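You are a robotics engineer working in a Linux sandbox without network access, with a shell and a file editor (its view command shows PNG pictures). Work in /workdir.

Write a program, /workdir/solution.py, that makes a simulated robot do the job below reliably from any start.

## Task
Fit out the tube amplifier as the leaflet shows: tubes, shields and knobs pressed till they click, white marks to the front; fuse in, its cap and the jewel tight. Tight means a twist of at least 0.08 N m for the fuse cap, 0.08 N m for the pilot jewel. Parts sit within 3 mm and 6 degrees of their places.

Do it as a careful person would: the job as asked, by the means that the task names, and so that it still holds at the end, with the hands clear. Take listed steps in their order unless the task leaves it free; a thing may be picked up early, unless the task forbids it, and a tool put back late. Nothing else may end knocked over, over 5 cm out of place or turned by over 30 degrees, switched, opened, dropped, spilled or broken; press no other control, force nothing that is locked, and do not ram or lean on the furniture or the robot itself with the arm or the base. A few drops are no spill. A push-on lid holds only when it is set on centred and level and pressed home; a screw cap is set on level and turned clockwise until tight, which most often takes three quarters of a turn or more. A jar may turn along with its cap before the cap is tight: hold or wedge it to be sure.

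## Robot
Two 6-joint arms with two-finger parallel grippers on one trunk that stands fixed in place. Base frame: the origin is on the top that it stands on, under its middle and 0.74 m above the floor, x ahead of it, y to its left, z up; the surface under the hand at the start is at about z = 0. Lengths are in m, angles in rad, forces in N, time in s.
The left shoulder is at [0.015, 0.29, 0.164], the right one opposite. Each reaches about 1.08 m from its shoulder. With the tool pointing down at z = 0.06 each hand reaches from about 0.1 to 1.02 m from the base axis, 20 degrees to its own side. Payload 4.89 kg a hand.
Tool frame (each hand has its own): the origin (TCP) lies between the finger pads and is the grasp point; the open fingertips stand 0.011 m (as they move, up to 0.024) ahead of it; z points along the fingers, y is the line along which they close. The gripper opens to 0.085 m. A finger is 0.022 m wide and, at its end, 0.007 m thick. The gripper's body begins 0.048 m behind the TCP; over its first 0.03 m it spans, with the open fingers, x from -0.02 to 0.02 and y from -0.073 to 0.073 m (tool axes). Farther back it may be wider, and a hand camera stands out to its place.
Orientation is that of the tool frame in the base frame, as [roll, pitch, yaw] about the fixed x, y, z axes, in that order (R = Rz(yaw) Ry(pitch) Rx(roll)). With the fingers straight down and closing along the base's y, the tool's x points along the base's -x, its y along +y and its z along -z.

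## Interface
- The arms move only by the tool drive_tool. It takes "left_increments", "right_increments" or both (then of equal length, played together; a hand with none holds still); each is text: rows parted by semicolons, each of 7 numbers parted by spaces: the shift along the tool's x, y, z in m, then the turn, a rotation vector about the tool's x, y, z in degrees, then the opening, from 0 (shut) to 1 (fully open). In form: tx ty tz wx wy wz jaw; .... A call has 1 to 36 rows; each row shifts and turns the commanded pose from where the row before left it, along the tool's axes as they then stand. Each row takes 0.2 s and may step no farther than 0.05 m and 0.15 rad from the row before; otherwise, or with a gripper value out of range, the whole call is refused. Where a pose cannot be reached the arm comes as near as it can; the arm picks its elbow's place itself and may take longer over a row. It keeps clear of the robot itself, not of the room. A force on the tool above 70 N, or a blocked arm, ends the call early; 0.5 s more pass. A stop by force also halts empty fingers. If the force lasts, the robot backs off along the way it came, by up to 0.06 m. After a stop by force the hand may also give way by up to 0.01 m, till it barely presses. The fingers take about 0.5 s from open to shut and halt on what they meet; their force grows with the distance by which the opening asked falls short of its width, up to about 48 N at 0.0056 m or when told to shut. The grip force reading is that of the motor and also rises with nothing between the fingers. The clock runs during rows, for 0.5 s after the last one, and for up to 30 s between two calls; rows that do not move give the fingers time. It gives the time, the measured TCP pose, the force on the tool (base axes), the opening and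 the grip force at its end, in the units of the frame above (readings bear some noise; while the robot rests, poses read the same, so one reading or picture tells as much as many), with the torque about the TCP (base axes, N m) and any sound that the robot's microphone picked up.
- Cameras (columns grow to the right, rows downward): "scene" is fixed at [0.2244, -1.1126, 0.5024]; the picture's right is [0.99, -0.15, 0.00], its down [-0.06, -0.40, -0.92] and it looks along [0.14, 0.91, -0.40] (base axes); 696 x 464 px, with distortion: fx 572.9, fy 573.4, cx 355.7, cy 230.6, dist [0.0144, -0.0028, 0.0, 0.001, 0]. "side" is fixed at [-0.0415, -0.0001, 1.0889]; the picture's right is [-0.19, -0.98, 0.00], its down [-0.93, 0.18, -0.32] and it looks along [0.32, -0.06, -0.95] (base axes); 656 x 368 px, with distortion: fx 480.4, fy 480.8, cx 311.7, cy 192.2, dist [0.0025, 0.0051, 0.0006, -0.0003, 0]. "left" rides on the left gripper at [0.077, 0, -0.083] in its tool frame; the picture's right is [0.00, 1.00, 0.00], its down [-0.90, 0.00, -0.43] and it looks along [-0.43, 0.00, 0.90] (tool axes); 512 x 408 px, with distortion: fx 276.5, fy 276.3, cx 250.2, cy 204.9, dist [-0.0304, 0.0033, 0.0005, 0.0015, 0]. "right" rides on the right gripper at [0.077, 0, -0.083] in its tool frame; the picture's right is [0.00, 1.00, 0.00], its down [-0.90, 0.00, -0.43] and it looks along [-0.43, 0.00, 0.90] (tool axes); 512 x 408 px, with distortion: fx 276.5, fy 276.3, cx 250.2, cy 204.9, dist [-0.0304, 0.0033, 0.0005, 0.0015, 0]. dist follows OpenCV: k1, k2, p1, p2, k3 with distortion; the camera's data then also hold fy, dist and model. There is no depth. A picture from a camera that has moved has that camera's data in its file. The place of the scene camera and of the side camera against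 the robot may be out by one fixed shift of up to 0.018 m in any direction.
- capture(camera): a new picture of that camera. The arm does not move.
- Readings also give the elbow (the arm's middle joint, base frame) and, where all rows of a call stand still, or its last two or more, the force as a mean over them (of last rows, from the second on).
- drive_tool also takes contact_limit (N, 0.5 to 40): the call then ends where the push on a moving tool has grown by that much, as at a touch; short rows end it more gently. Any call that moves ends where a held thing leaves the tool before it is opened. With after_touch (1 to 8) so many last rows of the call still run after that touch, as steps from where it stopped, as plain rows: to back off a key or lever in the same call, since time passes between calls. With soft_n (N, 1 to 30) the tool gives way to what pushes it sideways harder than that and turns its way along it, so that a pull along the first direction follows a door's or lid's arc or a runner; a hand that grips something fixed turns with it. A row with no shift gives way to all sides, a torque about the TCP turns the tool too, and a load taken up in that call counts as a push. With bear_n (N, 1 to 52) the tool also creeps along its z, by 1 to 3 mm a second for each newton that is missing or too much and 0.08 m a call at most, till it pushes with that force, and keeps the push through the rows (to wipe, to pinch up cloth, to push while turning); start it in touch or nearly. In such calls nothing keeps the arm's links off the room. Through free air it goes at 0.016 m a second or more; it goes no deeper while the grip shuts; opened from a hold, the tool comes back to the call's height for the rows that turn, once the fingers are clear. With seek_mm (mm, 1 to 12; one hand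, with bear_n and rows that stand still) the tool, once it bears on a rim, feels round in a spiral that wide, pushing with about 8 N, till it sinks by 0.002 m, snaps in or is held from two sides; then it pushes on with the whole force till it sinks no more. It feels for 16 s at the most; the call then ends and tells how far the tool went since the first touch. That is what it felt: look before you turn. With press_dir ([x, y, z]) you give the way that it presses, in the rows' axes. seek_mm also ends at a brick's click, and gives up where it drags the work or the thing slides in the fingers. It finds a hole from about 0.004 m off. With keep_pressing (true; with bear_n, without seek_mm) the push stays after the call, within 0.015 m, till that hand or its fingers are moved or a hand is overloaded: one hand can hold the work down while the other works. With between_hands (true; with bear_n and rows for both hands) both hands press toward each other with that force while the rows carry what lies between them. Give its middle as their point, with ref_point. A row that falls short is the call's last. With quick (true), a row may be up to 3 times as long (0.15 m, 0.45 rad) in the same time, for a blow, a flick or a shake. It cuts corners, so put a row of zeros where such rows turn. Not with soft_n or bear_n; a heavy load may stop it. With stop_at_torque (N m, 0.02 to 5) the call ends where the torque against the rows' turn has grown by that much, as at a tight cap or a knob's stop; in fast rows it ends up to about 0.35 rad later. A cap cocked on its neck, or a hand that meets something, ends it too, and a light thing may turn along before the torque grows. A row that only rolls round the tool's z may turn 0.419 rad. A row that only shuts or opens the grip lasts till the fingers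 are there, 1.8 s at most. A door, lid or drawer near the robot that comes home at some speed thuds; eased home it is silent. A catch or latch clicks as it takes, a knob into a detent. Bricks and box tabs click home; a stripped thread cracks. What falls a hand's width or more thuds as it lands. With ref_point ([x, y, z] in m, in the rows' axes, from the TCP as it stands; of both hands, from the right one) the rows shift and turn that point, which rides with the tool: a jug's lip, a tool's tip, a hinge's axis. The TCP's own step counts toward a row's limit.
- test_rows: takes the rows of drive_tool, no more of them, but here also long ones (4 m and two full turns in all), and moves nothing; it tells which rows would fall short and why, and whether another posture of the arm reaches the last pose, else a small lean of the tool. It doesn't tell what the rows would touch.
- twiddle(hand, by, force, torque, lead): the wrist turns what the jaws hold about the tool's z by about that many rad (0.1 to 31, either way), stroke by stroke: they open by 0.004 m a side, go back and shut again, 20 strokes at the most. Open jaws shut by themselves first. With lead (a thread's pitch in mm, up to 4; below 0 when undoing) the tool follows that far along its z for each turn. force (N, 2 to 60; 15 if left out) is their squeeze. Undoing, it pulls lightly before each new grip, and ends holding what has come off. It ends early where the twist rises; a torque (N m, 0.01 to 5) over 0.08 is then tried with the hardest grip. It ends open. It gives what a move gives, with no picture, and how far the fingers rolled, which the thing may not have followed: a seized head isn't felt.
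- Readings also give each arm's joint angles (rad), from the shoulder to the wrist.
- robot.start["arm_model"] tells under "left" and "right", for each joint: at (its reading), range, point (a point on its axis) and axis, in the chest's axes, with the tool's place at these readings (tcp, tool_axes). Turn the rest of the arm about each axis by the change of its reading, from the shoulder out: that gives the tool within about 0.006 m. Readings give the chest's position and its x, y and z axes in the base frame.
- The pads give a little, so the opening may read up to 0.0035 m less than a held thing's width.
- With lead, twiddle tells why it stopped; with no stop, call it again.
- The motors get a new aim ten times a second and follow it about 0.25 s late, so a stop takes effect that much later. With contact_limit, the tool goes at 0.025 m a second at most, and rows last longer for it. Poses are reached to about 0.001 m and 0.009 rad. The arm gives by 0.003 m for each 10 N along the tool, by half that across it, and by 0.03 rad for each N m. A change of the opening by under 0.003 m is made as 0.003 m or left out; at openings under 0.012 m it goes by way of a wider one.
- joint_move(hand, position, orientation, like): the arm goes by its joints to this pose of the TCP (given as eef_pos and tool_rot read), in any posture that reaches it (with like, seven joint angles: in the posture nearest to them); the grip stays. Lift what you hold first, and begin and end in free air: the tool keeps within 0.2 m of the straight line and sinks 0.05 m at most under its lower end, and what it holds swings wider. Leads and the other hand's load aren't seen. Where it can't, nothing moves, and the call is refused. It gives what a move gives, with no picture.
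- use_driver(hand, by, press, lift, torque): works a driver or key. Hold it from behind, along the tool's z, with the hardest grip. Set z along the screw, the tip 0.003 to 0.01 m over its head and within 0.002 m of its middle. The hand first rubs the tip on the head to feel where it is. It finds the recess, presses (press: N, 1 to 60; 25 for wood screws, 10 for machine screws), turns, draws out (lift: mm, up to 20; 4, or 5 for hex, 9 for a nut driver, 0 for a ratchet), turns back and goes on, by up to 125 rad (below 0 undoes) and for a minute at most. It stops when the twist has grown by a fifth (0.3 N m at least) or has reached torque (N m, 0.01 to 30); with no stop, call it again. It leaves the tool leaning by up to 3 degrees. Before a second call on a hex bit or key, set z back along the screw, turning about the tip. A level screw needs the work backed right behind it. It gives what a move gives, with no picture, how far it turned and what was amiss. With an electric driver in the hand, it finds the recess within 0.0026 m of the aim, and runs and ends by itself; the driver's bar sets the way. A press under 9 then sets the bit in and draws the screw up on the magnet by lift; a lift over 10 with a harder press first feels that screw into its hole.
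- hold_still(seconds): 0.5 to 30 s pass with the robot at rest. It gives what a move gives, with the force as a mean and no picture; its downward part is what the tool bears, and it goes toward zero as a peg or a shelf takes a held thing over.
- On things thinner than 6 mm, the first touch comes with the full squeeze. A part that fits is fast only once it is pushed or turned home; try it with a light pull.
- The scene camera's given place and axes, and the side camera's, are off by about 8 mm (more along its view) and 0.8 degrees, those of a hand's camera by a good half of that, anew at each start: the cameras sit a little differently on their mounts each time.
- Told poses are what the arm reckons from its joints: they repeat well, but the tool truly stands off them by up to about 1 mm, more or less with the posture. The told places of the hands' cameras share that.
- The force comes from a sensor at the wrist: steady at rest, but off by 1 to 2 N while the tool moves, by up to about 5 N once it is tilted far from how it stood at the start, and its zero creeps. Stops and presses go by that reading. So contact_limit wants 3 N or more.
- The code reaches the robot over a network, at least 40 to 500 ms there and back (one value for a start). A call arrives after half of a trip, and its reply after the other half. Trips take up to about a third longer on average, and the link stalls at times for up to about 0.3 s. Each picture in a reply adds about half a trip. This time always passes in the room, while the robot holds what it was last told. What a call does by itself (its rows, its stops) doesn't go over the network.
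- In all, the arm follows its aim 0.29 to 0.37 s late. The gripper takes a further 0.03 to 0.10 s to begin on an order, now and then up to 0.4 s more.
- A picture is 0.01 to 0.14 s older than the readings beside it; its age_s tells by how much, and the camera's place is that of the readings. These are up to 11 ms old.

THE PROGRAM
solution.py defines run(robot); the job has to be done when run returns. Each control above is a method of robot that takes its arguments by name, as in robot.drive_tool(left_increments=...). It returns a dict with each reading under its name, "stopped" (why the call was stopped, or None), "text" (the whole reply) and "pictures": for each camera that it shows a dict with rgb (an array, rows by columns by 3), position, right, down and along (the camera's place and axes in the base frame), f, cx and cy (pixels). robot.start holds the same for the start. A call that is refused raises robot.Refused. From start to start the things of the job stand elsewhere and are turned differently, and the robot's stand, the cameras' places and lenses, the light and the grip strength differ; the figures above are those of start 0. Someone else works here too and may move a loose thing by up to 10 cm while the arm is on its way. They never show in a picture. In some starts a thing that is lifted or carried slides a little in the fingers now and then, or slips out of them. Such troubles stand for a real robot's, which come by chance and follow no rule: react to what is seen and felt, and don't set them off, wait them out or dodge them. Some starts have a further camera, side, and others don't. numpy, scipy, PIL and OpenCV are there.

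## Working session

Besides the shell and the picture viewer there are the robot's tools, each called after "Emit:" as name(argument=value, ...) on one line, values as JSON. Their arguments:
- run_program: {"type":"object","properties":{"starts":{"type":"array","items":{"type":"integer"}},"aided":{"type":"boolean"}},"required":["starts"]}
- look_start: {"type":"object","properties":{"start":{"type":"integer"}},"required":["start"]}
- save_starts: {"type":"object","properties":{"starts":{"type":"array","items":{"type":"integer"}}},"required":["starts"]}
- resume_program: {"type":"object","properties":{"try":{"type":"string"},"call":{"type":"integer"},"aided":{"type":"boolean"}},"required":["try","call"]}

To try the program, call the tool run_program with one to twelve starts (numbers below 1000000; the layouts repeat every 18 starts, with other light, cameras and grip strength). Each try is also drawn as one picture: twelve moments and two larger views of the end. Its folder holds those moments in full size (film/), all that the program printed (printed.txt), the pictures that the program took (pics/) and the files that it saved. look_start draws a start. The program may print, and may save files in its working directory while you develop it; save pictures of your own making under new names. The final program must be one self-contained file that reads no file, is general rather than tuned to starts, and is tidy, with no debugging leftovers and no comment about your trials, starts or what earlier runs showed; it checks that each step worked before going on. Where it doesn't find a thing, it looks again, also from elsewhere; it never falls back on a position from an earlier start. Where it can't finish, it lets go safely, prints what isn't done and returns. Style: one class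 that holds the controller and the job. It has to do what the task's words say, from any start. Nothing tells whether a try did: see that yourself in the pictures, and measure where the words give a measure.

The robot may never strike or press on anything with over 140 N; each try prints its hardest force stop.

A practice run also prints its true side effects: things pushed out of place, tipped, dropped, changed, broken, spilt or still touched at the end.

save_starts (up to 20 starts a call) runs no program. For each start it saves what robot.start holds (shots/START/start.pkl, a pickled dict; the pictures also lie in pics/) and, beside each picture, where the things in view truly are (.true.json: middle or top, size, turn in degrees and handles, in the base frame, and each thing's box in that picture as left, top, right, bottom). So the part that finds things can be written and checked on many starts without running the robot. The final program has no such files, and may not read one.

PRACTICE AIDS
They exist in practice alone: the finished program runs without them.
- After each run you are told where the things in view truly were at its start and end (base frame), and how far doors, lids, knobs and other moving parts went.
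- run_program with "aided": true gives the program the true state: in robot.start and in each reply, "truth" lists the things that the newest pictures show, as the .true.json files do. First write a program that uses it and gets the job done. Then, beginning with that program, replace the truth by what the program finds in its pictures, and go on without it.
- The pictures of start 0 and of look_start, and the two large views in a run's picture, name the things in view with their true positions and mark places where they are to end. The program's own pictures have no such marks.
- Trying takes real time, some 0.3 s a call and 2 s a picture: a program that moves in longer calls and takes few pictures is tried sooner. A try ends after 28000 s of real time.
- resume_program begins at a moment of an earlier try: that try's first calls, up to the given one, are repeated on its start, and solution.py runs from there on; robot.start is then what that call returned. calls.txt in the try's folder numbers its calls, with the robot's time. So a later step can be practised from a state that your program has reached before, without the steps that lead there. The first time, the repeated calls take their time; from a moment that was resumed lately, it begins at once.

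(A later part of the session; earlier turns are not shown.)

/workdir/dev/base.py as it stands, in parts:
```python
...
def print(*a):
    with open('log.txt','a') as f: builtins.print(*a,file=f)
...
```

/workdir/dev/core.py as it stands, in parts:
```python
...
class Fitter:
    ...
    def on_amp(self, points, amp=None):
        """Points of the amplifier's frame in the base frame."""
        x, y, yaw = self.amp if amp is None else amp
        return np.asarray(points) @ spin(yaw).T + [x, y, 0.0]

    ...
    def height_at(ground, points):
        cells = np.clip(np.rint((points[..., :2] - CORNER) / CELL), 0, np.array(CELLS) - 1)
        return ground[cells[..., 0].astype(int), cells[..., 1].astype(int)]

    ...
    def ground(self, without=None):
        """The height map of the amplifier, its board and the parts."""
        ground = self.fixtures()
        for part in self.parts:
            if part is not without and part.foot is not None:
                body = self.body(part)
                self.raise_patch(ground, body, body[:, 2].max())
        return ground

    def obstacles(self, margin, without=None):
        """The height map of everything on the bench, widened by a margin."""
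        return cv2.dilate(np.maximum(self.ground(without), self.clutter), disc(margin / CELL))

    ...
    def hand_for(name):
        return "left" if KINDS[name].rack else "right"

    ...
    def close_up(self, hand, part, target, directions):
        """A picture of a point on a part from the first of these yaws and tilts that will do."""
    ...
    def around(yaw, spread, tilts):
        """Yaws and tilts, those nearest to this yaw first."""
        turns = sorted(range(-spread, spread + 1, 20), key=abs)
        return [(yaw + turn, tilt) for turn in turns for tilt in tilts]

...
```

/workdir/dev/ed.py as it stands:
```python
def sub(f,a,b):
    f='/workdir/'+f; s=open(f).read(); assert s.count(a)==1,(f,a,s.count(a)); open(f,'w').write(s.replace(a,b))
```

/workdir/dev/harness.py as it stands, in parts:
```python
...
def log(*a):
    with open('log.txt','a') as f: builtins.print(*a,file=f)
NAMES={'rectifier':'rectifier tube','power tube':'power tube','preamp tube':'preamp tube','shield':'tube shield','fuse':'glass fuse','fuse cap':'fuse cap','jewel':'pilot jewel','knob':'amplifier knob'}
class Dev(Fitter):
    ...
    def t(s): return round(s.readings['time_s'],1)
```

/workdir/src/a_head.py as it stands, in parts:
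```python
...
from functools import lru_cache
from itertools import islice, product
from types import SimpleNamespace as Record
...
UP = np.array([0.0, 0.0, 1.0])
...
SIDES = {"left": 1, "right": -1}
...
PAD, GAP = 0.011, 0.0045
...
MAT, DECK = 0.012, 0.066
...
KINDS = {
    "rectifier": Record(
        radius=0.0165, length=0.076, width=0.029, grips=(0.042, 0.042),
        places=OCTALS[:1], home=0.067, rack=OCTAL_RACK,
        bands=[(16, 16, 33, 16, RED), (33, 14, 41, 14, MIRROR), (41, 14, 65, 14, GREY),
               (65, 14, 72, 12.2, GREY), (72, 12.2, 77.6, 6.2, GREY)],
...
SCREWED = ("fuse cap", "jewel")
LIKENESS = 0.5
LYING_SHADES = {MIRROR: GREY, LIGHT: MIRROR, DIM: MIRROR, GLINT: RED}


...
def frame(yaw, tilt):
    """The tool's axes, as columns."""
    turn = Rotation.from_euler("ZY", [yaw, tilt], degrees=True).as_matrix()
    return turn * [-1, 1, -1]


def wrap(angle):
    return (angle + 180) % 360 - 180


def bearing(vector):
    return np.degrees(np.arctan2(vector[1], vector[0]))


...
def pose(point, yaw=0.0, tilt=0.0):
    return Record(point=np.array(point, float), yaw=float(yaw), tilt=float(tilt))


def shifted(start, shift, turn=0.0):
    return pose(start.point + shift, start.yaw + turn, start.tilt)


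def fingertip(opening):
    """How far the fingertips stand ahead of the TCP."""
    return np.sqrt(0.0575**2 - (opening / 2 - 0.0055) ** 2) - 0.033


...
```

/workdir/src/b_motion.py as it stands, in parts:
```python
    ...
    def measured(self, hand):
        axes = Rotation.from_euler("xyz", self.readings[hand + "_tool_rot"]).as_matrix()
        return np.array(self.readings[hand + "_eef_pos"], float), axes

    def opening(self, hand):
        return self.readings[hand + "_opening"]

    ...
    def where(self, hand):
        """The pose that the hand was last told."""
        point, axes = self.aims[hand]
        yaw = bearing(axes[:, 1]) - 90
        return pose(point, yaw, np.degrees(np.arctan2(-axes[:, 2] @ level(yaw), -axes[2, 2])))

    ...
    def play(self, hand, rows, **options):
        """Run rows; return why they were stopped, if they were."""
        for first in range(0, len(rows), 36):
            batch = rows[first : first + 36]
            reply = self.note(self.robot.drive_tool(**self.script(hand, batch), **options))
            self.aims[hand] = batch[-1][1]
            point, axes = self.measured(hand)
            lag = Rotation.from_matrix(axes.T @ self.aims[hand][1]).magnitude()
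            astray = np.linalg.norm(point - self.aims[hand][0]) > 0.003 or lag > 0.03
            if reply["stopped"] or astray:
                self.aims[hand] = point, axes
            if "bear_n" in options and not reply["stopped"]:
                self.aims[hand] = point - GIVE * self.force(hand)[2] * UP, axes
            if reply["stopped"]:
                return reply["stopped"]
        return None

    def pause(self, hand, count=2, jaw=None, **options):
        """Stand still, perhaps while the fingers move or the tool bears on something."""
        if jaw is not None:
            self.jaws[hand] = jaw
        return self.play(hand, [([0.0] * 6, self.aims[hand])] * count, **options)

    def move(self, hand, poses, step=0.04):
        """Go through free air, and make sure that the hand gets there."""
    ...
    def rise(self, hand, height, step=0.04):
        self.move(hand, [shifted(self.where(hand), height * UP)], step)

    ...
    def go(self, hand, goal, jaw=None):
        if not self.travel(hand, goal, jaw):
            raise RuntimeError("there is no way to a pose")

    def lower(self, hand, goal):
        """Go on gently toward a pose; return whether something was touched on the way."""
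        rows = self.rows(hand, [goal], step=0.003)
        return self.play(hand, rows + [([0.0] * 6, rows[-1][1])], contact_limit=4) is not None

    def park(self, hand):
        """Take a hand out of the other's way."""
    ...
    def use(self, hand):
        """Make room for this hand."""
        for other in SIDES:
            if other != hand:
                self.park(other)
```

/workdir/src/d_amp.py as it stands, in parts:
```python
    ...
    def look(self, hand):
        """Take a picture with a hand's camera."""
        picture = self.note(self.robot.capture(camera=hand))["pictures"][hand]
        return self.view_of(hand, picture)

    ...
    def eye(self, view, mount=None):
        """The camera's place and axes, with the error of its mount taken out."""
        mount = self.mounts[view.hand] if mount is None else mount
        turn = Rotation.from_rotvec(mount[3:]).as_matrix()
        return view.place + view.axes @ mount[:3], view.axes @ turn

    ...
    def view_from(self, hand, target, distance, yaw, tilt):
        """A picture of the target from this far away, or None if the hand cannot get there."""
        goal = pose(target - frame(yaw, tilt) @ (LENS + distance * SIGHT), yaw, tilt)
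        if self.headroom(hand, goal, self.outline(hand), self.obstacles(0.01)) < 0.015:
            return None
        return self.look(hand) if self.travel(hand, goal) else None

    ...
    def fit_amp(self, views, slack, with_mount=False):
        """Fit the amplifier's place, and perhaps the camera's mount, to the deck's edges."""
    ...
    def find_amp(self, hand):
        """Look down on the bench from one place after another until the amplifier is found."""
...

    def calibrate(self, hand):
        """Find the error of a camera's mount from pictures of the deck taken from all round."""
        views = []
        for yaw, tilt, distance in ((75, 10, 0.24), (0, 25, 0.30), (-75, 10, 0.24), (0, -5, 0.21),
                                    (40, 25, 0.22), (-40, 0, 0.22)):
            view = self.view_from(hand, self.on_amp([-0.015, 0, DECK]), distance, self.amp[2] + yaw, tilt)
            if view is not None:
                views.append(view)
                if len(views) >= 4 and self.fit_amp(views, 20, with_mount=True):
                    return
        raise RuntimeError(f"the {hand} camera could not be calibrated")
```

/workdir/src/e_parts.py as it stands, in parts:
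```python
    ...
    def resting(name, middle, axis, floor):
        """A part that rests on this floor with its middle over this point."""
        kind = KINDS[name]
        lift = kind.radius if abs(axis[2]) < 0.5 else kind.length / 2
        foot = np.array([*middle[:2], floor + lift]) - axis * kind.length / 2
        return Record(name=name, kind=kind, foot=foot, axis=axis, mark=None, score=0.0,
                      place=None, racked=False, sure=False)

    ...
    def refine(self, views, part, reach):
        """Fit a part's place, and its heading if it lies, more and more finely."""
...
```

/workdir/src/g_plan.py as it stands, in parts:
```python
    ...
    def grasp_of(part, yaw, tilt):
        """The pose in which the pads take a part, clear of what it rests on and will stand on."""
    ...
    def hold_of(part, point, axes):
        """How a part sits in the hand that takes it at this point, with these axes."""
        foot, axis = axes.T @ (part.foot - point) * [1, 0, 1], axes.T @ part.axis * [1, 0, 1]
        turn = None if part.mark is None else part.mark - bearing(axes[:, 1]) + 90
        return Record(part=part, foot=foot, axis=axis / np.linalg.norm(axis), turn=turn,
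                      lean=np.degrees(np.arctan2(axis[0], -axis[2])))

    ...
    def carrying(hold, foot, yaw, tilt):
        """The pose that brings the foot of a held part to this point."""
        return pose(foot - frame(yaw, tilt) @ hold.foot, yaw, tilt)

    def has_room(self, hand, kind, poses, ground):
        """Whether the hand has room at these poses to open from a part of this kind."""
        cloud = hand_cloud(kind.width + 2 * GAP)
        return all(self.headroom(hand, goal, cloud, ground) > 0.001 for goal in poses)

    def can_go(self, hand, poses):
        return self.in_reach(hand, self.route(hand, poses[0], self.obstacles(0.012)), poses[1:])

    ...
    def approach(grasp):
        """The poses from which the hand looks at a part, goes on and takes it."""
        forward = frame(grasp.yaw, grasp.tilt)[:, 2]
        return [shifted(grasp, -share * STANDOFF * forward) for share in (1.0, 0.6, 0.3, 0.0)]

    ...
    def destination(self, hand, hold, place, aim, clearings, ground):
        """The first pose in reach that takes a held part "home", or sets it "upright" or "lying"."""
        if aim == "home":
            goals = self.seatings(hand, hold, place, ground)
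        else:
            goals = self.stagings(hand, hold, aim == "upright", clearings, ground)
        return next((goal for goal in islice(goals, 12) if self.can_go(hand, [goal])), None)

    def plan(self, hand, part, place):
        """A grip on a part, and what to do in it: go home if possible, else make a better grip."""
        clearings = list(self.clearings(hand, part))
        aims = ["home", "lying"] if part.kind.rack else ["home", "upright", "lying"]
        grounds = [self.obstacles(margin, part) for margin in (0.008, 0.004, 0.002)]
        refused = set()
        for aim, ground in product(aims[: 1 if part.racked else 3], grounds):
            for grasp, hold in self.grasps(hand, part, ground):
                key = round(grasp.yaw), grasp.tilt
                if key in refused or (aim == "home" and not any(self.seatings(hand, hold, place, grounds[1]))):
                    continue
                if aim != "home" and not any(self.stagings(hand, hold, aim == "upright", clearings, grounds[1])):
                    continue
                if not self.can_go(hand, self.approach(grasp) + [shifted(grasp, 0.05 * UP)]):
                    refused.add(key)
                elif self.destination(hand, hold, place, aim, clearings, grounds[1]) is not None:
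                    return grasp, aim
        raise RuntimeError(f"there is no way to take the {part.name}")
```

```bash
cd /workdir/dev && python - <<'E'
from ed import sub
sub('src/c_space.py','''        for part in self.parts:
            if part is not without and part.foot is not None:
''','''        aloft = [hold.part for hold in self.held.values() if hold is not None]
        for part in self.parts:
            if all(part is not other for other in aloft + [without]):
''')
sub('src/b_motion.py','def lower(self, hand, goal):','def feel(self, hand, goal):')
sub('src/e_parts.py','place=None, racked=False, sure=False)','place=None, racked=False, sure=False, done=False, tried=[], first_x=middle[0])')
sub('src/d_amp.py','''    def calibrate(self''','''    def track_amp(self, hand, view):
        """Follow the amplifier in a picture, or from farther away if it has been moved."""
        if not self.fit_amp([view], 4):
            view = self.view_from(hand, self.on_amp([-0.015, 0, DECK]), 0.38, self.amp[2], 20)
            if view is None or not self.fit_amp([view], 20):
                self.find_amp(hand)
        for part in self.parts:
            if part.place is not None:
                part.foot = self.on_amp([*part.place, part.kind.home])

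    def calibrate(self''')
sub('src/a_head.py','''LIKENESS = 0.5
''','''LIKENESS = 0.5
TIGHT = 0.15  # N m
''')
E
cat > ../src/h_handle.py <<'E'
    # ---- Taking, setting down and putting in

    def holding(self, hand, kind):
        return abs(self.opening(hand) - kind.width) < 0.003

    def clicked(self):
        return self.sounds.rfind("snap") > self.sounds.rfind("pop")

    def take(self, hand, part, grasp):
        """Go to a part and shut the fingers on it."""
        poses = self.approach(grasp)
        jaw = part.kind.width + 2 * GAP
        self.go(hand, poses[0], jaw)
        self.move(hand, poses[1:2])
        self.feel(hand, grasp)
        if np.linalg.norm(self.measured(hand)[0] - grasp.point) < 0.004:
            self.pause(hand, jaw=0.0)
            if self.holding(hand, part.kind):
                self.held[hand] = self.hold_of(part, *self.measured(hand))
                return
            self.pause(hand, jaw=jaw)
        self.move(hand, poses[:1], step=0.01)
        raise RuntimeError(f"the fingers missed the {part.name}")

    def release(self, hand, place=None):
        """Open the fingers and lift them off the part."""
        hold = self.held[hand]
        part = hold.part
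        point, axes = self.measured(hand)
        if place is not None:
            part.foot, part.axis = self.on_amp([*place, part.kind.home]), UP
        if hold.turn is not None:
            part.mark = self.where(hand).yaw + hold.turn
        part.place = place
        self.pause(hand, jaw=part.kind.width + 2 * GAP)
        self.held[hand] = None
        self.rise(hand, 0.04, step=0.015)

    def pick(self, hand, part, grasp):
        """Look at a part once more, take it and lift it; return False if it is fast."""
        if part.place is None:
            directions = [(grasp.yaw, np.clip(grasp.tilt, -15, 30))]
            directions += self.around(grasp.yaw, 160, (10, 30, -15))
            view = self.close_up(hand, part, self.middle(part), directions)
            self.adopt(part, [] if view is None else [self.refine([view], part, 0.012)])
            if part.mark is not None:
                mark, strength = self.read_mark(view, part)
                part.mark = mark if strength > 0.14 else part.mark
            turn = wrap(2 * (bearing(part.axis) - grasp.yaw)) / 2 if abs(part.axis[2]) < 0.5 else 0
            grasp = self.grasp_of(part, grasp.yaw + turn, grasp.tilt)
            if not self.has_room(hand, part.kind, self.approach(grasp), self.obstacles(0.0, part)):
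                raise RuntimeError(f"there is no room round the {part.name}")
        self.take(hand, part, grasp)
        if part.place is not None and self.feel(hand, shifted(grasp, 0.01 * UP)):
            self.move(hand, [grasp])
            return False
        self.rise(hand, 0.03, step=0.01)
        return True

    def set_down(self, hand, goal):
        """Lower a held part until it touches the bench, and let go of it."""
        hold = self.held[hand]
        part = hold.part
        self.go(hand, shifted(goal, 0.025 * UP))
        if not self.feel(hand, shifted(goal, -0.006 * UP)):
            raise RuntimeError(f"the {part.name} met nothing to rest on")
        axes = frame(goal.yaw, goal.tilt)
        part.foot, part.axis = goal.point + axes @ hold.foot, axes @ hold.axis
        part.sure, part.score = False, 0.0
        self.release(hand)

    def sink(self, hand, goal, entry):
        """Lower a held part into a hole whose rim is this much higher; return whether it is in."""
        hold = self.held[hand]
        down = [float(share) for share in -frame(goal.yaw, goal.tilt)[2]]

        def short():
            return self.measured(hand)[0][2] - goal.point[2]

        for turn in (0, 16, -16) if hold.turn is not None and hold.part.kind.rack else (0, 0, 0):
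            self.move(hand, [shifted(goal, (entry + 0.016) * UP, turn)])
            self.feel(hand, shifted(goal, -0.003 * UP, turn))
            first = short()
            if first < 0.0035:
                return True
            stopped = self.pause(hand, bear_n=8, seek_mm=4, press_dir=down) or ""
            if short() < 0.0035 or "held" in stopped and (short() < 0.0075 or first - short() > 0.004):
                return True
            self.rise(hand, 0.012, step=0.012)
        return False

    def insert(self, hand, place, goal):
        """Carry a held part to its place on the amplifier and lower it in."""
        hold = self.held[hand]
        part, kind = hold.part, hold.part.kind
        entry = self.height_at(self.ground(), self.on_amp([*place, 0])) - kind.home
        self.go(hand, shifted(goal, (entry + 0.06) * UP))
        view = self.look(hand)
        if hold.turn is not None:
            point, axes = self.measured(hand)
            mark, strength = self.read_mark(view, Record(kind=kind, foot=point + axes @ hold.foot))
            slid = wrap(mark - goal.yaw - hold.turn)
            hold.turn += slid if strength > 0.14 and 3 < abs(slid) < 45 else 0
        self.track_amp(hand, view)
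        yaw = goal.yaw if hold.turn is None else self.amp[2] + 180 - hold.turn
        goal = self.carrying(hold, self.on_amp([*place, kind.home]), yaw, hold.lean)
        if np.linalg.norm((self.where(hand).point - goal.point)[:2]) > 0.008:
            self.go(hand, shifted(goal, (entry + 0.06) * UP))
        if not self.holding(hand, kind):
            raise RuntimeError(f"the {part.name} slipped out of the fingers")
        self.sounds = ""
        if not self.sink(hand, goal, entry):
            raise RuntimeError(f"the {part.name} would not go in")

    def put_back(self, hand):
        """Return a held part to where it was taken."""
        hold = self.held[hand]
        part = hold.part
        if part.racked or part.place is not None:
            goal = hold.taken
            entry = max(self.height_at(self.ground(), part.foot) - part.foot[2], 0.0)
            self.go(hand, shifted(goal, (entry + 0.03) * UP))
            if not self.sink(hand, goal, entry):
                self.feel(hand, goal)
            self.release(hand, part.place)
        else:
            self.set_down(hand, hold.taken)

    # ---- Making fast

    def upright_grasp(self, hand, part, turn):
        """A straight grip on a part on the amplifier with room for this turn, or None."""
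        ground = self.obstacles(0.004, part)
        for yaw in sorted(range(-165, 181, 15), key=abs):
            grasp = self.grasp_of(part, self.amp[2] + yaw - turn / 2, 0)
            sweep = [shifted(grasp, 0, share * turn) for share in (0, 0.5, 1)]
            if self.has_room(hand, part.kind, sweep, ground) and self.can_go(hand, sweep):
                return grasp
        raise RuntimeError(f"there is no room for the hand at the {part.name}")

    def align(self, hand, part):
        """Turn a part in its place until its white mark is seen to face the front."""
        for _ in range(5):
            target = part.foot + part.kind.mark[2] / 1000 * UP
            tilts = (-10, 5) if part.kind.rack else (15, 0)
            view = self.close_up(hand, part, target, self.around(self.amp[2], 40, tilts))
            if view is None:
                break
            self.track_amp(hand, view)
            part.mark, strength = self.read_mark(view, part)
            turn = wrap(self.amp[2] + 180 - part.mark)
            if strength < 0.1:
                break
            if abs(turn) < (4 if self.clicked() else 2.5):
                return
            turn = np.clip(turn, -60, 60)
            self.take(hand, part, self.upright_grasp(hand, part, turn))
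            rows = self.rows(hand, [shifted(self.where(hand), 0, turn)], turn=3.0)
            self.play(hand, rows, stop_at_torque=0.4)
            self.release(hand, part.place)
        raise RuntimeError(f"the mark of the {part.name} could not be brought to the front")

    def press(self, hand, part):
        """Press on a part with shut fingers, harder and harder, until it clicks."""
        yaw = self.upright_grasp(hand, part, 0).yaw
        goal = pose(part.foot + (part.kind.length + fingertip(0)) * UP, yaw)
        self.go(hand, shifted(goal, 0.015 * UP), jaw=0.0)
        self.feel(hand, shifted(goal, -0.003 * UP))
        for force in (15, 25, 33, 41, 50):
            if not self.clicked():
                self.pause(hand, 6, bear_n=force)
        self.move(hand, [shifted(goal, 0.03 * UP)])

    def snap(self, hand, part):
        """Press a part home with its mark to the front; return whether it clicked."""
        for _ in range(3):
            if part.kind.mark:
                self.align(hand, part)
            if self.clicked():
                break
            self.press(hand, part)
            if not self.clicked():
                break
        return self.clicked()

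    def twist(self, hand):
        """The torque against a clockwise turn."""
        return self.readings[hand + "_wrist_torque"][2]

    def tighten(self, hand, zero):
        """Turn on by small steps; return whether the part bears a tight twist."""
        for _ in range(8):
            rows = self.rows(hand, [shifted(self.where(hand), 0, -0.7)])
            self.play(hand, rows + [([0.0] * 6, rows[-1][1])] * 2)
            if self.twist(hand) - zero > TIGHT:
                return True
        return False

    def screw(self, hand, place):
        """Screw a held part on, stroke by stroke, and let go; return whether it is tight."""
        hold = self.held[hand]
        part, kind = hold.part, hold.part.kind
        point, axes = self.measured(hand)
        part.foot, part.axis = np.array([*(point + axes @ hold.foot)[:2], kind.home]), UP
        part.place = place
        middle = self.grasp_of(part, self.where(hand).yaw, 0)
        ground = self.obstacles(0.004)
        ends = []
        for way in (1, -1):
            swings = (shifted(middle, 0, way * swing) for swing in range(10, 45, 5))
            ends.append([middle, *takewhile(lambda end: self.has_room(hand, kind, [end], ground), swings)][-1])
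        turned, tight, zero = 0.0, False, self.twist(hand)
        while not tight and turned < 1200:
            here = self.where(hand)
            rows = self.rows(hand, [pose(here.point, ends[1].yaw)], turn=6.0)
            stopped = self.play(hand, rows, bear_n=5, stop_at_torque=TIGHT)
            turned += max(wrap(here.yaw - self.where(hand).yaw), 15)
            tight = bool(stopped) and self.tighten(hand, zero)
            if not tight:
                self.pause(hand, 1, jaw=kind.width + 0.008)
                self.move(hand, ends[:1])
                zero = self.twist(hand)
                self.pause(hand, 1, jaw=0.0)
                if not self.holding(hand, kind):
                    break
        self.release(hand, place)
        return tight

E
cat > ../src/i_job.py <<'E'
    # ---- The job

    def fit(self, hand, part, place):
        """Bring a part to a place, by way of better grips if need be, and make it fast there."""
        for _ in range(5):
            if not part.sure:
                self.examine(hand, part)
            grasp, aim = self.plan(hand, part, place)
            if not self.pick(hand, part, grasp):
                if part.name in SCREWED:
                    return self.screw(hand, part.place)
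                self.release(hand, part.place)
                return True
            clearings = list(self.clearings(hand, part))
            for margin in (0.004, 0.002):
                goal = self.destination(hand, self.held[hand], place, aim, clearings, self.obstacles(margin))
                if goal is not None:
                    break
            else:
                raise RuntimeError(f"there is nowhere to take the {part.name}")
            if aim != "home":
                self.set_down(hand, goal)
                continue
            self.insert(hand, place, goal)
            if part.name in SCREWED:
                return self.screw(hand, place)
            self.release(hand, place)
            return part.name == "fuse" or self.snap(hand, part)
        raise RuntimeError(f"the {part.name} could not be stood up")

    def open_places(self, name):
        filled = [part.place for part in self.parts if part.name == name and part.done]
        return [place for place in KINDS[name].places if place not in filled]

    def choose(self, hand, name, skip):
        """The next part of a kind, and the place in which to try it."""
        parts = [part for part in self.parts if part.name == name and not part.done]
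        if not parts:
            raise RuntimeError(f"no {name} was found")
        parts.sort(key=lambda part: part.first_x)
        pairs = sorted(zip(parts, self.open_places(name)), key=lambda pair: pair[0].axis[2] < 0.5)
        pairs = [pair for pair in pairs if pair[0].place is not None] or pairs
        part, place = pairs[skip % len(pairs)]
        if name != "shield":
            return part, part.place or place
        return part, min([place] + self.open_places(name), key=part.tried.count)

    def let_go(self, hand):
        """Put back what the hand still holds, and get it clear."""
        hold = self.held[hand]
        if hold is not None and self.holding(hand, hold.part.kind):
            self.put_back(hand)
        self.held[hand] = None
        self.rise(hand, 0.04, step=0.015)

    def fit_all(self, name):
        """Fill each place of a kind, looking over the bench anew after any mishap."""
        hand = self.hand_for(name)
        self.use(hand)
        if self.amp is None:
            self.find_amp(hand)
        if not self.mounts[hand].any():
            self.calibrate(hand)
            self.survey(hand)
        mishaps = 0
        for _ in range(12):
            if not self.open_places(name):
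                return
            try:
                part, place = self.choose(hand, name, mishaps)
                part.done = self.fit(hand, part, place)
                part.tried = part.tried + [place]
            except (RuntimeError, self.robot.Refused) as trouble:
                mishaps += 1
                if mishaps > 5:
                    raise
                print(f"Looking again, since {trouble}.")
                self.let_go(hand)
                self.survey(hand)
        raise RuntimeError(f"a {name} would not hold in its place")

    def work(self):
        """Fit the parts in the leaflet's order, and take the hands away."""
        try:
            for name in KINDS:
                self.fit_all(name)
            print("The amplifier is fitted out.")
        except (RuntimeError, self.robot.Refused) as trouble:
            missing = [f"{len(self.open_places(name))} x {name}" for name in KINDS if self.open_places(name)]
            print(f"Gave up, since {trouble}. Not fitted: {', '.join(missing)}.")
        for hand in SIDES:
            try:
                self.let_go(hand)
                self.park(hand)
            except (RuntimeError, self.robot.Refused) as trouble:
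                print(f"The {hand} hand is not clear, since {trouble}.")
E
python - <<'E'
from ed import sub
sub('src/a_head.py','import islice, product','import islice, product, takewhile')
sub('src/h_handle.py','''                self.held[hand] = self.hold_of(part, *self.measured(hand))
''','''                self.held[hand] = self.hold_of(part, *self.measured(hand))
                self.held[hand].taken = grasp
''')
sub('src/h_handle.py','''        point, axes = self.measured(hand)
        if place is not None:''','''        if place is not None:''')
sub('src/g_plan.py','aims[: 1 if part.racked else 3]','aims[: 1 if part.racked or part.place else 3]')
E
cat > x3.py <<'E'
def desc(p): return '%s foot%s ax%s mark %s sc %.2f'%(p.name,(p.foot*1000).round(1),p.axis.round(2),None if p.mark is None else round(float(wrap(p.mark)),1),p.score)
def ps(g): return None if g is None else '%s y%.0f t%.0f'%((g.point*1000).round(1),wrap(g.yaw),g.tilt)
class Job(Dev):
    TAGS=('survey','find_mark','find_posture','pick','insert','align','calibrate')
    def L(s,*a): log('%6.1f #%d'%(s.t(),s.robot.n),*a)
    def tr(s,p):
        T=[t for t in s.readings.get('truth') or [] if t['name']==NAMES[p.name]]
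        if not T: return ''
        m=s.middle(p); t=min(T,key=lambda t:np.linalg.norm(m-t['centre']))
        return '| truth d%s mark %.0f T%d'%(((m-t['centre'])*1000).round(1),wrap(t['yaw']-90),t['tilt'])
    def survey(s,h):
        s.tag='survey'; super().survey(h); s.L('survey',h,'amp',s.amp.round(4))
        for p in s.parts:
            if p.place is None and s.hand_for(p.name)==h: log('      ',desc(p))
    def calibrate(s,h): s.tag='cal'; k=s.keep; s.keep=False; super().calibrate(h); s.keep=k
    def examine(s,h,p):
        s.tag='exam'
        try: super().examine(h,p)
        finally: s.L(' examined',desc(p),s.tr(p))
    def read_end(s,v,p): e=super().read_end(v,p); s.L('   end v%d %.2f cos %.2f'%(v.n,e,(s.eye(v)[0]-p.foot)@p.axis/np.linalg.norm(s.eye(v)[0]-p.foot))); return e
    def read_mark(s,v,p): m=super().read_mark(v,p); s.L('   mark v%d %s %.1f/%.2f'%(v.n,s.tag,wrap(m[0]),m[1]),s.tr(p) if hasattr(p,'name') else ''); return m
    def plan(s,h,p,place):
        c=time.process_time(); n=s.robot.n; g,aim=super().plan(h,p,place); s.L(' plan',p.name,place,ps(g),aim,'cpu %.1f calls %d'%(time.process_time()-c,s.robot.n-n)); return g,aim
    def adopt(s,p,fits):
        super().adopt(p,fits)
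        if s.tag=='pick': s.L('   seen',desc(p),s.tr(p))
    def pick(s,h,p,g):
        s.tag='pick'; r=super().pick(h,p,g); s.L(' picked',r,'open',s.opening(h),'foot',(s.held[h].foot*1000).round(1)); return r
    def set_down(s,h,g): s.L(' set down',ps(g)); super().set_down(h,g)
    def insert(s,h,place,g): s.tag='insert'; s.L(' insert',ps(g)); super().insert(h,place,g)
    def track_amp(s,h,v):
        a=s.amp.copy(); n=s.n; super().track_amp(h,v); d=s.amp-a
        if s.n>n or np.hypot(*d[:2])>.001: s.L('   amp moved',(d[:2]*1000).round(1),d[2].round(2),'extra views',s.n-n)
    def align(s,h,p): s.tag='align'; super().align(h,p)
    def feel(s,h,g):
        r=super().feel(h,g)
        if r or s.held[h]: s.L('   feel',r,((s.measured(h)[0]-g.point)*1000).round(1),'F',s.force(h))
        return r
    def play(s,h,rows,**o):
        r=super().play(h,rows,**o)
        if 'bear_n' in o or 'stop_at_torque' in o or (r and 'contact_limit' not in o):
            s.L('   ',{k:v for k,v in o.items() if k!='press_dir'},(s.measured(h)[0]*1000).round(1),'y%.1f'%wrap(s.where(h).yaw),'F',s.force(h),'Tz',s.twist(h),(r or '')[-70:],'CLICK' if s.clicked() else '')
        return r
    def tighten(s,h,z): y=s.where(h).yaw; r=super().tighten(h,z); s.L('   tighten',r,'zero',z,'Tz',s.twist(h),'turn %.1f'%wrap(y-s.where(h).yaw)); return r
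    def note(s,reply):
        for l in reply['text'].splitlines():
            if 'heard' in l and 'snap' not in l: s.L('   !!',l)
        return super().note(reply)
    def fit(s,h,p,place):
        s.L('FIT',desc(p),place)
        try: r=super().fit(h,p,place)
        except Exception as e: s.L('TROUBLE',repr(e),traceback.format_exc().splitlines()[-7:-1:2]); raise
        s.L('DONE' if r else 'NOT FAST',p.name); return r
class Counted:
    def __init__(s,r): s.r=r; s.n=0; s.start=r.start; s.Refused=r.Refused
    def __getattr__(s,k):
        def f(**a): s.n+=1; return getattr(s.r,k)(**a)
        return f
def run(robot):
    s=Job(Counted(robot))
    try: s.work()
    except Exception: log(traceback.format_exc()); raise
    s.L('END cpu',round(time.process_time()))
E
cd .. && sh dev/mk.sh x3 && python -m pyflakes dev/core.py 2>/dev/null | head; wc dev/core.py
```

```text
 1524  8872 75424 dev/core.py
```

Emit:
run_program(starts=[7,0], aided=true)

```text
start 7: the program ran to its end; ended at 557 s after 328 calls; force stops 0; side effects: none; picture: runs/023_start7/film.png
truly, at the start (base frame, m): rectifier tube middle [0.26, 0.305, 0.052], turned -40.0 degrees; power tube middle [0.39, 0.305, 0.06], turned -150.0 degrees; power tube middle [0.325, 0.305, 0.06], turned -65.0 degrees; preamp tube middle [0.39, 0.235, 0.04], turned -90.0 degrees; tube shield middle [0.425, -0.225, 0.04], turned -90.0 degrees; preamp tube middle [0.325, 0.235, 0.04], turned -90.0 degrees; tube shield middle [0.359, -0.225, 0.04], turned -90.0 degrees; preamp tube middle [0.26, 0.235, 0.04], turned -90.0 degrees; tube shield middle [0.293, -0.225, 0.04], turned -90.0 degrees; fuse cap middle [0.367, -0.3, 0.025], turned -90.0 degrees; pilot jewel middle [0.329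, -0.348, 0.023], turned -111.0 degrees; amplifier knob middle [0.225, -0.225, 0.022], turned -55.0 degrees; amplifier knob middle [0.31, -0.3, 0.022], turned -140.0 degrees; amplifier knob middle [0.249, -0.3, 0.022], turned -20.0 degrees; amplifier knob middle [0.188, -0.3, 0.022], turned -110.0 degrees; amplifier leaflet middle [0.592, -0.424, 0.133], turned -89.0 degrees
truly, at the end (base frame, m): glass fuse middle [0.195, 0.235, 0.028], turned -90.0 degrees; rectifier tube middle [0.366, 0.056, 0.105], turned -84.0 degrees; power tube middle [0.39, 0.305, 0.06], turned -150.0 degrees; power tube middle [0.366, 0.0, 0.113], turned -89.0 degrees; preamp tube middle [0.39, 0.235, 0.04], turned -90.0 degrees; tube shield middle [0.425, -0.225, 0.04], turned -90.0 degrees; preamp tube middle [0.325, 0.235, 0.04], turned -90.0 degrees; tube shield middle [0.359, -0.225, 0.04], turned -90.0 degrees; preamp tube middle [0.26, 0.235, 0.04], turned -90.0 degrees; tube shield middle [0.293, -0.225, 0.04], turned -90.0 degrees; fuse cap middle [0.367, -0.3, 0.025], turned -90.0 degrees; pilot jewel middle [0.329, -0.348, 0.023], turned -111.0 degrees; amplifier knob middle [0.225, -0.225, 0.022], turned -55.0 degrees; amplifier knob middle [0.31, -0.3, 0.022], turned -140.0 degrees; amplifier knob middle [0.249, -0.3, 0.022], turned -20.0 degrees; amplifier knob middle [0.188, -0.3, 0.022], turned -110.0 degrees
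Looking again, since the mark of the rectifier could not be brought to the front.
Looking again, since the power tube is no longer where it was seen.
Looking again, since the power tube is no longer where it was seen.
Looking again, since the power tube is no longer where it was seen.
Looking again, since the power tube is no longer where it was seen.
Looking again, since the power tube is no longer where it was seen.
Gave up, since the power tube is no longer where it was seen. Not fitted: 1 x power tube, 3 x preamp tube, 3 x shield, 1 x fuse, 1 x fuse cap, 1 x jewel, 4 x knob.

start 0: the program ran to its end; ended at 323 s after 216 calls; force stops 0; side effects: none; picture: runs/023_start0/film.png
truly, at the start (base frame, m): rectifier tube middle [0.31, 0.205, 0.052], turned -40.0 degrees; power tube middle [0.44, 0.205, 0.06], turned -150.0 degrees; power tube middle [0.375, 0.205, 0.06], turned -65.0 degrees; preamp tube middle [0.44, 0.135, 0.04], turned -90.0 degrees; tube shield middle [0.475, -0.325, 0.04], turned -90.0 degrees; preamp tube middle [0.375, 0.135, 0.04], turned -90.0 degrees; tube shield middle [0.409, -0.325, 0.04], turned -90.0 degrees; preamp tube middle [0.31, 0.135, 0.04], turned -90.0 degrees; tube shield middle [0.354, -0.316, 0.027], turned 53.0 degrees; fuse cap middle [0.415, -0.43, 0.025], turned -93.0 degrees; pilot jewel middle [0.503, -0.369, 0.023], turned -120.0 degrees; amplifier knob middle [0.275, -0.325, 0.022], turned -55.0 degrees; amplifier knob middle [0.36, -0.4, 0.022], turned -140.0 degrees; amplifier knob middle [0.299, -0.4, 0.022], turned -20.0 degrees; amplifier knob middle [0.238, -0.4, 0.022], turned -110.0 degrees; amplifier leaflet middle [0.635, -0.49, 0.133], turned -90.0 degrees
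truly, at the end (base frame, m): glass fuse middle [0.245, 0.135, 0.028], turned -90.0 degrees; rectifier tube middle [0.416, -0.044, 0.105], turned -87.0 degrees; power tube middle [0.44, 0.205, 0.06], turned -150.0 degrees; power tube middle [0.416, -0.1, 0.113], turned -90.0 degrees; preamp tube middle [0.44, 0.135, 0.04], turned -90.0 degrees; tube shield middle [0.475, -0.325, 0.04], turned -90.0 degrees; preamp tube middle [0.375, 0.135, 0.04], turned -90.0 degrees; tube shield middle [0.409, -0.325, 0.04], turned -90.0 degrees; preamp tube middle [0.31, 0.135, 0.04], turned -90.0 degrees; tube shield middle [0.363, -0.322, 0.027], turned -36.0 degrees; fuse cap middle [0.415, -0.43, 0.025], turned -93.0 degrees; pilot jewel middle [0.503, -0.369, 0.023], turned -120.0 degrees; amplifier knob middle [0.275, -0.325, 0.022], turned -55.0 degrees; amplifier knob middle [0.36, -0.4, 0.022], turned -140.0 degrees; amplifier knob middle [0.299, -0.4, 0.022], turned -20.0 degrees; amplifier knob middle [0.238, -0.4, 0.022], turned -110.0 degrees
Looking again, since the power tube is no longer where it was seen.
Looking again, since the power tube is no longer where it was seen.
Looking again, since the power tube is no longer where it was seen.
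Looking again, since the power tube is no longer where it was seen.
Looking again, since the power tube is no longer where it was seen.
Gave up, since the mark of the power tube was not found. Not fitted: 1 x power tube, 3 x preamp tube, 3 x shield, 1 x fuse, 1 x fuse cap, 1 x jewel, 4 x knob.
```

```bash
cd /workdir && wc -l src/*; cut -c1-200 runs/023_start7/log.txt | head -90
```

```text
  233 src/a_head.py
  182 src/b_motion.py
   74 src/c_space.py
  212 src/d_amp.py
  241 src/e_parts.py
  129 src/f_survey.py
  129 src/g_plan.py
  228 src/h_handle.py
   96 src/i_job.py
    4 src/z_run.py
 1528 total
  40.6 #26 survey left amp [ 3.115e-01  3.000e-04 -7.610e-02]
       fuse foot[196.8 236.7  12. ] ax[0. 0. 1.] mark None sc 0.89
       power tube foot[391.9 306.1  14.5] ax[0. 0. 1.] mark None sc 0.72
       preamp tube foot[392.1 235.5  12. ] ax[0. 0. 1.] mark None sc 0.69
       preamp tube foot[261.8 235.4  12. ] ax[0. 0. 1.] mark None sc 0.65
       power tube foot[326.6 304.4  14.5] ax[0. 0. 1.] mark None sc 0.65
       preamp tube foot[326.8 235.3  12. ] ax[0. 0. 1.] mark None sc 0.63
       rectifier foot[261.6 306.   14.5] ax[0. 0. 1.] mark None sc 0.54
  40.6 #26 FIT rectifier foot[261.6 306.   14.5] ax[0. 0. 1.] mark None sc 0.54 (0.056, 0.056)
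  45.8 #29    mark v9 exam 156.4/0.01 | truth d[1.2 1.8 0.5] mark -130 T0
  51.9 #32    mark v10 exam -127.0/0.14 | truth d[1.2 1.8 0.5] mark -130 T0
  51.9 #32  examined rectifier foot[261.2 306.8  14.5] ax[0. 0. 1.] mark -127.0 sc 0.67 | truth d[1.2 1.8 0.5] mark -130 T0
  51.9 #34  plan rectifier (0.056, 0.056) [261.2 306.8  80.3] y38 t0 home cpu 0.3 calls 2
  57.7 #37    seen rectifier foot[261.2 306.8  14.5] ax[0. 0. 1.] mark -127.0 sc 0.66 | truth d[1.2 1.8 0.5] mark -130 T0
  57.7 #37    mark v11 pick -129.9/0.18 | truth d[1.2 1.8 0.5] mark -130 T0
  68.4 #43  picked True open 0.0288 foot [-0.1 -0.  65.8]
  68.4 #44  insert [367.6  56.2 132.8] y-12 t0
  74.0 #47    mark v12 insert 173.9/0.23 
  78.3 #49    feel True [ 0.2 -0.5 15.8] F [ 0.2 -0.2 -0.2]
  85.7 #50     {'bear_n': 8, 'seek_mm': 4} [368.3  55.4 133.4] y-5.8 F [-2.2  1.  -1.3] Tz -0.02  or is held from two sides; the commanded pose is now the measured one CLICK
  91.2 #55    mark v13 align -174.4/0.19 | truth d[1.3 0.8 0. ] mark -174 T0
 101.9 #62     {'stop_at_torque': 0.4} [368.8  55.9 134. ] y1.3 F [ 1.3 -0.3  0.3] Tz -0.94 e grew by the amount asked; the commanded pose is now the measured one CLICK
 107.2 #67    mark v14 align -174.6/0.19 | truth d[1.4 0.8 0. ] mark -174 T0
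 117.8 #74     {'stop_at_torque': 0.4} [368.7  55.8 133.3] y0.7 F [ 2.  -0.7  0.3] Tz -0.73 e grew by the amount asked; the commanded pose is now the measured one CLICK
 123.1 #79    mark v15 align -175.0/0.19 | truth d[1.7 0.7 0. ] mark -174 T0
 133.7 #86     {'stop_at_torque': 0.4} [367.8  56.1 132.9] y2.3 F [1.6 0.1 0.2] Tz -0.62 e grew by the amount asked; the commanded pose is now the measured one CLICK
 138.9 #91    mark v16 align -174.8/0.19 | truth d[1.5 0.8 0. ] mark -174 T0
 149.6 #98     {'stop_at_torque': 0.4} [367.3  55.9 132.9] y2.5 F [ 2.1 -0.4  0.5] Tz -0.78 e grew by the amount asked; the commanded pose is now the measured one CLICK
 154.9 #103    mark v17 align -175.1/0.19 | truth d[ 1.5  0.8 -0. ] mark -174 T0
 165.5 #110     {'stop_at_torque': 0.4} [367.7  56.  133. ] y1.8 F [2.1 0.1 0.2] Tz -1.0 e grew by the amount asked; the commanded pose is now the measured one CLICK
 168.7 #112 TROUBLE RuntimeError('the mark of the rectifier could not be brought to the front') ['    ~~~~~~~~~~^^^^^^^^^^^^', "    def align(s,h,p): s.tag='align'; super().align(h,p)", '  File "solut
 198.1 #129 survey left amp [ 0.3114  0.0009 -0.0275]
       fuse foot[196.5 236.8  12. ] ax[0. 0. 1.] mark None sc 0.84
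       power tube foot[392.2 306.2  14.5] ax[0. 0. 1.] mark None sc 0.73
       preamp tube foot[391.5 235.8  12. ] ax[0. 0. 1.] mark None sc 0.68
       preamp tube foot[326.5 235.9  12. ] ax[0. 0. 1.] mark None sc 0.65
       power tube foot[326.9 304.7  14.5] ax[0. 0. 1.] mark None sc 0.65
       preamp tube foot[261.5 235.9  12. ] ax[0. 0. 1.] mark None sc 0.63
 198.1 #129 FIT rectifier foot[367.5  56.8  67. ] ax[0. 0. 1.] mark -177.1 sc 0.66 (0.056, 0.056)
 198.1 #131  plan rectifier (0.056, 0.056) [367.5  56.8 132.8] y-42 t0 home cpu 0.2 calls 2
 212.5 #137    feel True [-0.3 -1.2 -9.8] F [-3.  -2.8 -0.2]
 213.8 #138  picked False open 0.0288 foot [ 0.6  0.  66. ]
 217.3 #140 DONE rectifier
 217.3 #140 FIT power tube foot[326.9 304.7  14.5] ax[0. 0. 1.] mark None sc 0.65 (0.056, 0.0)
 221.3 #143    mark v23 exam -156.5/0.15 | truth d[8.3 1.3 0.5] mark -155 T0
 221.3 #143  examined power tube foot[333.3 306.3  14.5] ax[0. 0. 1.] mark -156.5 sc 0.69 | truth d[8.3 1.3 0.5] mark -155 T0
 221.3 #145  plan power tube (0.056, 0.0) [333.3 306.3  96.2] y-21 t0 home cpu 0.2 calls 2
 224.9 #148    seen power tube foot[326.9 305.9  14.5] ax[0. 0. 1.] mark -156.5 sc 0.66 | truth d[1.9 0.9 0.5] mark -155 T0
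 224.9 #148    mark v24 pick 134.2/0.02 | truth d[1.9 0.9 0.5] mark -155 T0
 235.5 #154  picked True open 0.0295 foot [ 0.4 -0.  82.2]
 235.5 #155  insert [367.6   0.7 149.2] y-45 t-0
 240.5 #158    mark v25 insert 173.4/0.18 
 244.7 #160    feel True [ 1.6  1.8 16.5] F [ 0.5 -0.3  0.8]
 250.5 #161     {'bear_n': 8, 'seek_mm': 4} [367.1  -0.7 150.4] y-38.0 F [ 0.1 -0.2  0.6] Tz 0.0  or is held from two sides; the commanded pose is now the measured one 
 256.6 #166    mark v26 align -173.0/0.18 | truth d[ 1.5  0.7 -1. ] mark -172 T0
 267.5 #173     {'stop_at_torque': 0.4} [367.7   0.9 149. ] y-3.6 F [ 0.2 -0.5  0. ] Tz -0.01  
 272.7 #178    mark v27 align 179.4/0.19 | truth d[ 1.4  0.7 -1. ] mark -179 T0
 277.9 #182    feel True [0.3 0.3 4.2] F [ 0.2 -0.4  0.6]
 280.0 #183     {'bear_n': 15} [367.8   0.7 183.2] y-0.1 F [-3.2  3.  16.6] Tz -0.03  CLICK
 283.4 #187    mark v28 align -179.5/0.19 | truth d[1.5 0.7 0. ] mark -179 T0
 283.4 #187 DONE power tube
 283.4 #187 FIT power tube foot[392.2 306.2  14.5] ax[0. 0. 1.] mark None sc 0.73 (0.056, -0.056)
 288.0 #190    mark v29 exam 151.5/0.01 | truth d[-1.   2.   0.5] mark 120 T0
 292.8 #193    mark v30 exam -112.4/0.02 | truth d[ 1.8 -2.   0.5] mark 120 T0
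 299.6 #196  examined power tube foot[391.8 303.   14.5] ax[0. 0. 1.] mark -112.4 sc 0.53 | truth d[ 1.8 -2.   0.5] mark 120 T0
 299.6 #196 TROUBLE RuntimeError('the power tube is no longer where it was seen') ['    ~~~~~~~~~~^^^^^^^^^^^^^^^^^^^^^^^^^^^^^^^^^^^^^^^^^^', '    super().adopt(p,fits)', '  File "solution.py", line 
 329.9 #212 survey left amp [ 0.3115  0.0007 -0.013 ]
       fuse foot[196.5 236.7  12. ] ax[0. 0. 1.] mark None sc 0.88
       preamp tube foot[392.4 236.   12. ] ax[0. 0. 1.] mark None sc 0.73
       preamp tube foot[326.8 236.   12. ] ax[0. 0. 1.] mark None sc 0.65
       preamp tube foot[262.1 236.3  12. ] ax[0. 0. 1.] mark None sc 0.62
       power tube foot[392.4 306.   14.5] ax[0. 0. 1.] mark None sc 0.56
 329.9 #212 FIT power tube foot[392.4 306.   14.5] ax[0. 0. 1.] mark None sc 0.56 (0.056, -0.056)
 336.8 #215    mark v37 exam -168.0/0.01 | truth d[-0.8  1.8  0.5] mark 120 T0
 341.6 #218    mark v38 exam -115.1/0.01 | truth d[ 1.6 -1.4  0.5] mark 120 T0
 348.4 #221  examined power tube foot[391.6 303.6  14.5] ax[0. 0. 1.] mark -115.1 sc 0.53 | truth d[ 1.6 -1.4  0.5] mark 120 T0
 348.4 #221 TROUBLE RuntimeError('the power tube is no longer where it was seen') ['    ~~~~~~~~~~^^^^^^^^^^^^^^^^^^^^^^^^^^^^^^^^^^^^^^^^^^', '    super().adopt(p,fits)', '  File "solution.py", line 
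 378.3 #237 survey left amp [ 0.3115  0.0007 -0.013 ]
       fuse foot[196.5 236.7  12. ] ax[0. 0. 1.] mark None sc 0.87
       preamp tube foot[392.4 236.   12. ] ax[0. 0. 1.] mark None sc 0.71
       preamp tube foot[326.5 235.7  12. ] ax[0. 0. 1.] mark None sc 0.63
       preamp tube foot[261.5 235.7  12. ] ax[0. 0. 1.] mark None sc 0.62
       power tube foot[392.1 306.3  14.5] ax[0. 0. 1.] mark None sc 0.56
 378.3 #237 FIT power tube foot[392.1 306.3  14.5] ax[0. 0. 1.] mark None sc 0.56 (0.056, -0.056)
 385.2 #240    mark v45 exam 170.8/0.01 | truth d[-1.1  2.1  0.5] mark 120 T0
 390.0 #243    mark v46 exam -63.0/0.01 | truth d[ 2.1 -1.9  0.5] mark 120 T0
 396.9 #246  examined power tube foot[392.1 303.1  14.5] ax[0. 0. 1.] mark -63.0 sc 0.54 | truth d[ 2.1 -1.9  0.5] mark 120 T0
 396.9 #246 TROUBLE RuntimeError('the power tube is no longer where it was seen') ['    ~~~~~~~~~~^^^^^^^^^^^^^^^^^^^^^^^^^^^^^^^^^^^^^^^^^^', '    super().adopt(p,fits)', '  File "solution.py", line 
 427.2 #262 survey left amp [ 0.3115  0.0007 -0.013 ]
       fuse foot[196.5 236.7  12. ] ax[0. 0. 1.] mark None sc 0.88
```

```bash
cd /workdir && cut -c1-200 runs/023_start0/log.txt | sed -n '1,48p'
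```

```text
  36.0 #26 survey left amp [ 0.3605 -0.0997  0.2938]
       fuse foot[245.8 134.1  12. ] ax[0. 0. 1.] mark None sc 0.83
       preamp tube foot[441.4 135.1  12. ] ax[0. 0. 1.] mark None sc 0.76
       power tube foot[440.5 205.7  14.5] ax[0. 0. 1.] mark None sc 0.75
       preamp tube foot[375.8 134.8  12. ] ax[0. 0. 1.] mark None sc 0.72
       preamp tube foot[310.8 134.2  12. ] ax[0. 0. 1.] mark None sc 0.69
       power tube foot[375.2 204.2  14.5] ax[0. 0. 1.] mark None sc 0.68
       rectifier foot[310.5 203.9  14.5] ax[0. 0. 1.] mark None sc 0.56
  36.0 #26 FIT rectifier foot[310.5 203.9  14.5] ax[0. 0. 1.] mark None sc 0.56 (0.056, 0.056)
  39.9 #29    mark v9 exam 162.3/0.01 | truth d[0.5 0.5 0.5] mark -130 T0
  44.5 #32    mark v10 exam -127.6/0.19 | truth d[0.5 0.5 0.5] mark -130 T0
  44.5 #32  examined rectifier foot[310.5 205.5  14.5] ax[0. 0. 1.] mark -127.6 sc 0.65 | truth d[0.5 0.5 0.5] mark -130 T0
  44.5 #34  plan rectifier (0.056, 0.056) [310.5 205.5  80.3] y37 t0 home cpu 0.3 calls 2
  48.9 #37    seen rectifier foot[310.5 205.5  14.5] ax[0. 0. 1.] mark -127.6 sc 0.65 | truth d[0.5 0.5 0.5] mark -130 T0
  48.9 #37    mark v11 pick -129.5/0.18 | truth d[0.5 0.5 0.5] mark -130 T0
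  59.2 #43  picked True open 0.0287 foot [ 0.1  0.  65.5]
  59.2 #44  insert [416.3 -43.4 132.5] y-13 t0
  63.8 #47    mark v12 insert 176.5/0.22 
  68.6 #49    feel True [-0.  -0.2  4.5] F [ 0.  -0.2  1.2]
  73.9 #54    mark v13 align -178.0/0.21 | truth d[ 0.7  0.4 -1. ] mark -177 T0
  79.1 #58    feel True [-0.2  0.1  3.5] F [-0.4 -0.1  1.1]
  81.2 #59     {'bear_n': 15} [417.5 -44.  167.6] y0.2 F [-1.5  0.  14. ] Tz 0.02  
  83.2 #60     {'bear_n': 25} [416.8 -44.  166.4] y0.2 F [-4.7  3.9 25.8] Tz 0.05  CLICK
  86.6 #64    mark v14 align -176.7/0.21 | truth d[0.7 0.4 0. ] mark -177 T0
  86.6 #64 DONE rectifier
  86.6 #64 FIT power tube foot[375.2 204.2  14.5] ax[0. 0. 1.] mark None sc 0.68 (0.056, 0.0)
  90.2 #67    mark v15 exam -157.1/0.09 | truth d[-3.   0.   0.5] mark -155 T0
  94.6 #70  examined power tube foot[372.  205.   14.5] ax[0. 0. 1.] mark -157.1 sc 0.42 | truth d[-3.   0.   0.5] mark -155 T0
  94.6 #70 TROUBLE RuntimeError('the power tube is no longer where it was seen') ['    ~~~~~~~~~~^^^^^^^^^^^^^^^^^^^^^^^^^^^^^^^^^^^^^^^^^^', '    super().adopt(p,fits)', '  File "solution.py", line 1
 109.8 #80 survey left amp [ 0.3609 -0.0998  0.2727]
       fuse foot[246.  134.6  12. ] ax[0. 0. 1.] mark None sc 0.84
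       preamp tube foot[441.3 135.5  12. ] ax[0. 0. 1.] mark None sc 0.81
       preamp tube foot[376.  135.2  12. ] ax[0. 0. 1.] mark None sc 0.69
       power tube foot[375.7 204.   14.5] ax[0. 0. 1.] mark None sc 0.67
       preamp tube foot[311.  134.3  12. ] ax[0. 0. 1.] mark None sc 0.67
       power tube foot[441.  206.1  14.5] ax[0. 0. 1.] mark None sc 0.51
 109.8 #80 FIT power tube foot[441.  206.1  14.5] ax[0. 0. 1.] mark None sc 0.51 (0.056, -0.056)
 113.4 #83    mark v20 exam 155.0/0.00 | truth d[-2.2  1.1  0.5] mark 120 T0
 117.8 #86    mark v21 exam -81.9/0.01 | truth d[ 1.  -2.9  0.5] mark 120 T0
 124.4 #89  examined power tube foot[441.  202.1  14.5] ax[0. 0. 1.] mark -81.9 sc 0.46 | truth d[ 1.  -2.9  0.5] mark 120 T0
 124.4 #89 TROUBLE RuntimeError('the power tube is no longer where it was seen') ['    ~~~~~~~~~~^^^^^^^^^^^^^^^^^^^^^^^^^^^^^^^^^^^^^^^^^^', '    super().adopt(p,fits)', '  File "solution.py", line 1
 139.6 #99 survey left amp [ 0.3609 -0.0998  0.2727]
       fuse foot[246.  134.6  12. ] ax[0. 0. 1.] mark None sc 0.83
       preamp tube foot[441.6 135.5  12. ] ax[0. 0. 1.] mark None sc 0.81
       preamp tube foot[376.  135.2  12. ] ax[0. 0. 1.] mark None sc 0.72
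       power tube foot[375.7 204.   14.5] ax[0. 0. 1.] mark None sc 0.68
       preamp tube foot[310.7 134.   12. ] ax[0. 0. 1.] mark None sc 0.66
       power tube foot[441.  206.1  14.5] ax[0. 0. 1.] mark None sc 0.53
```

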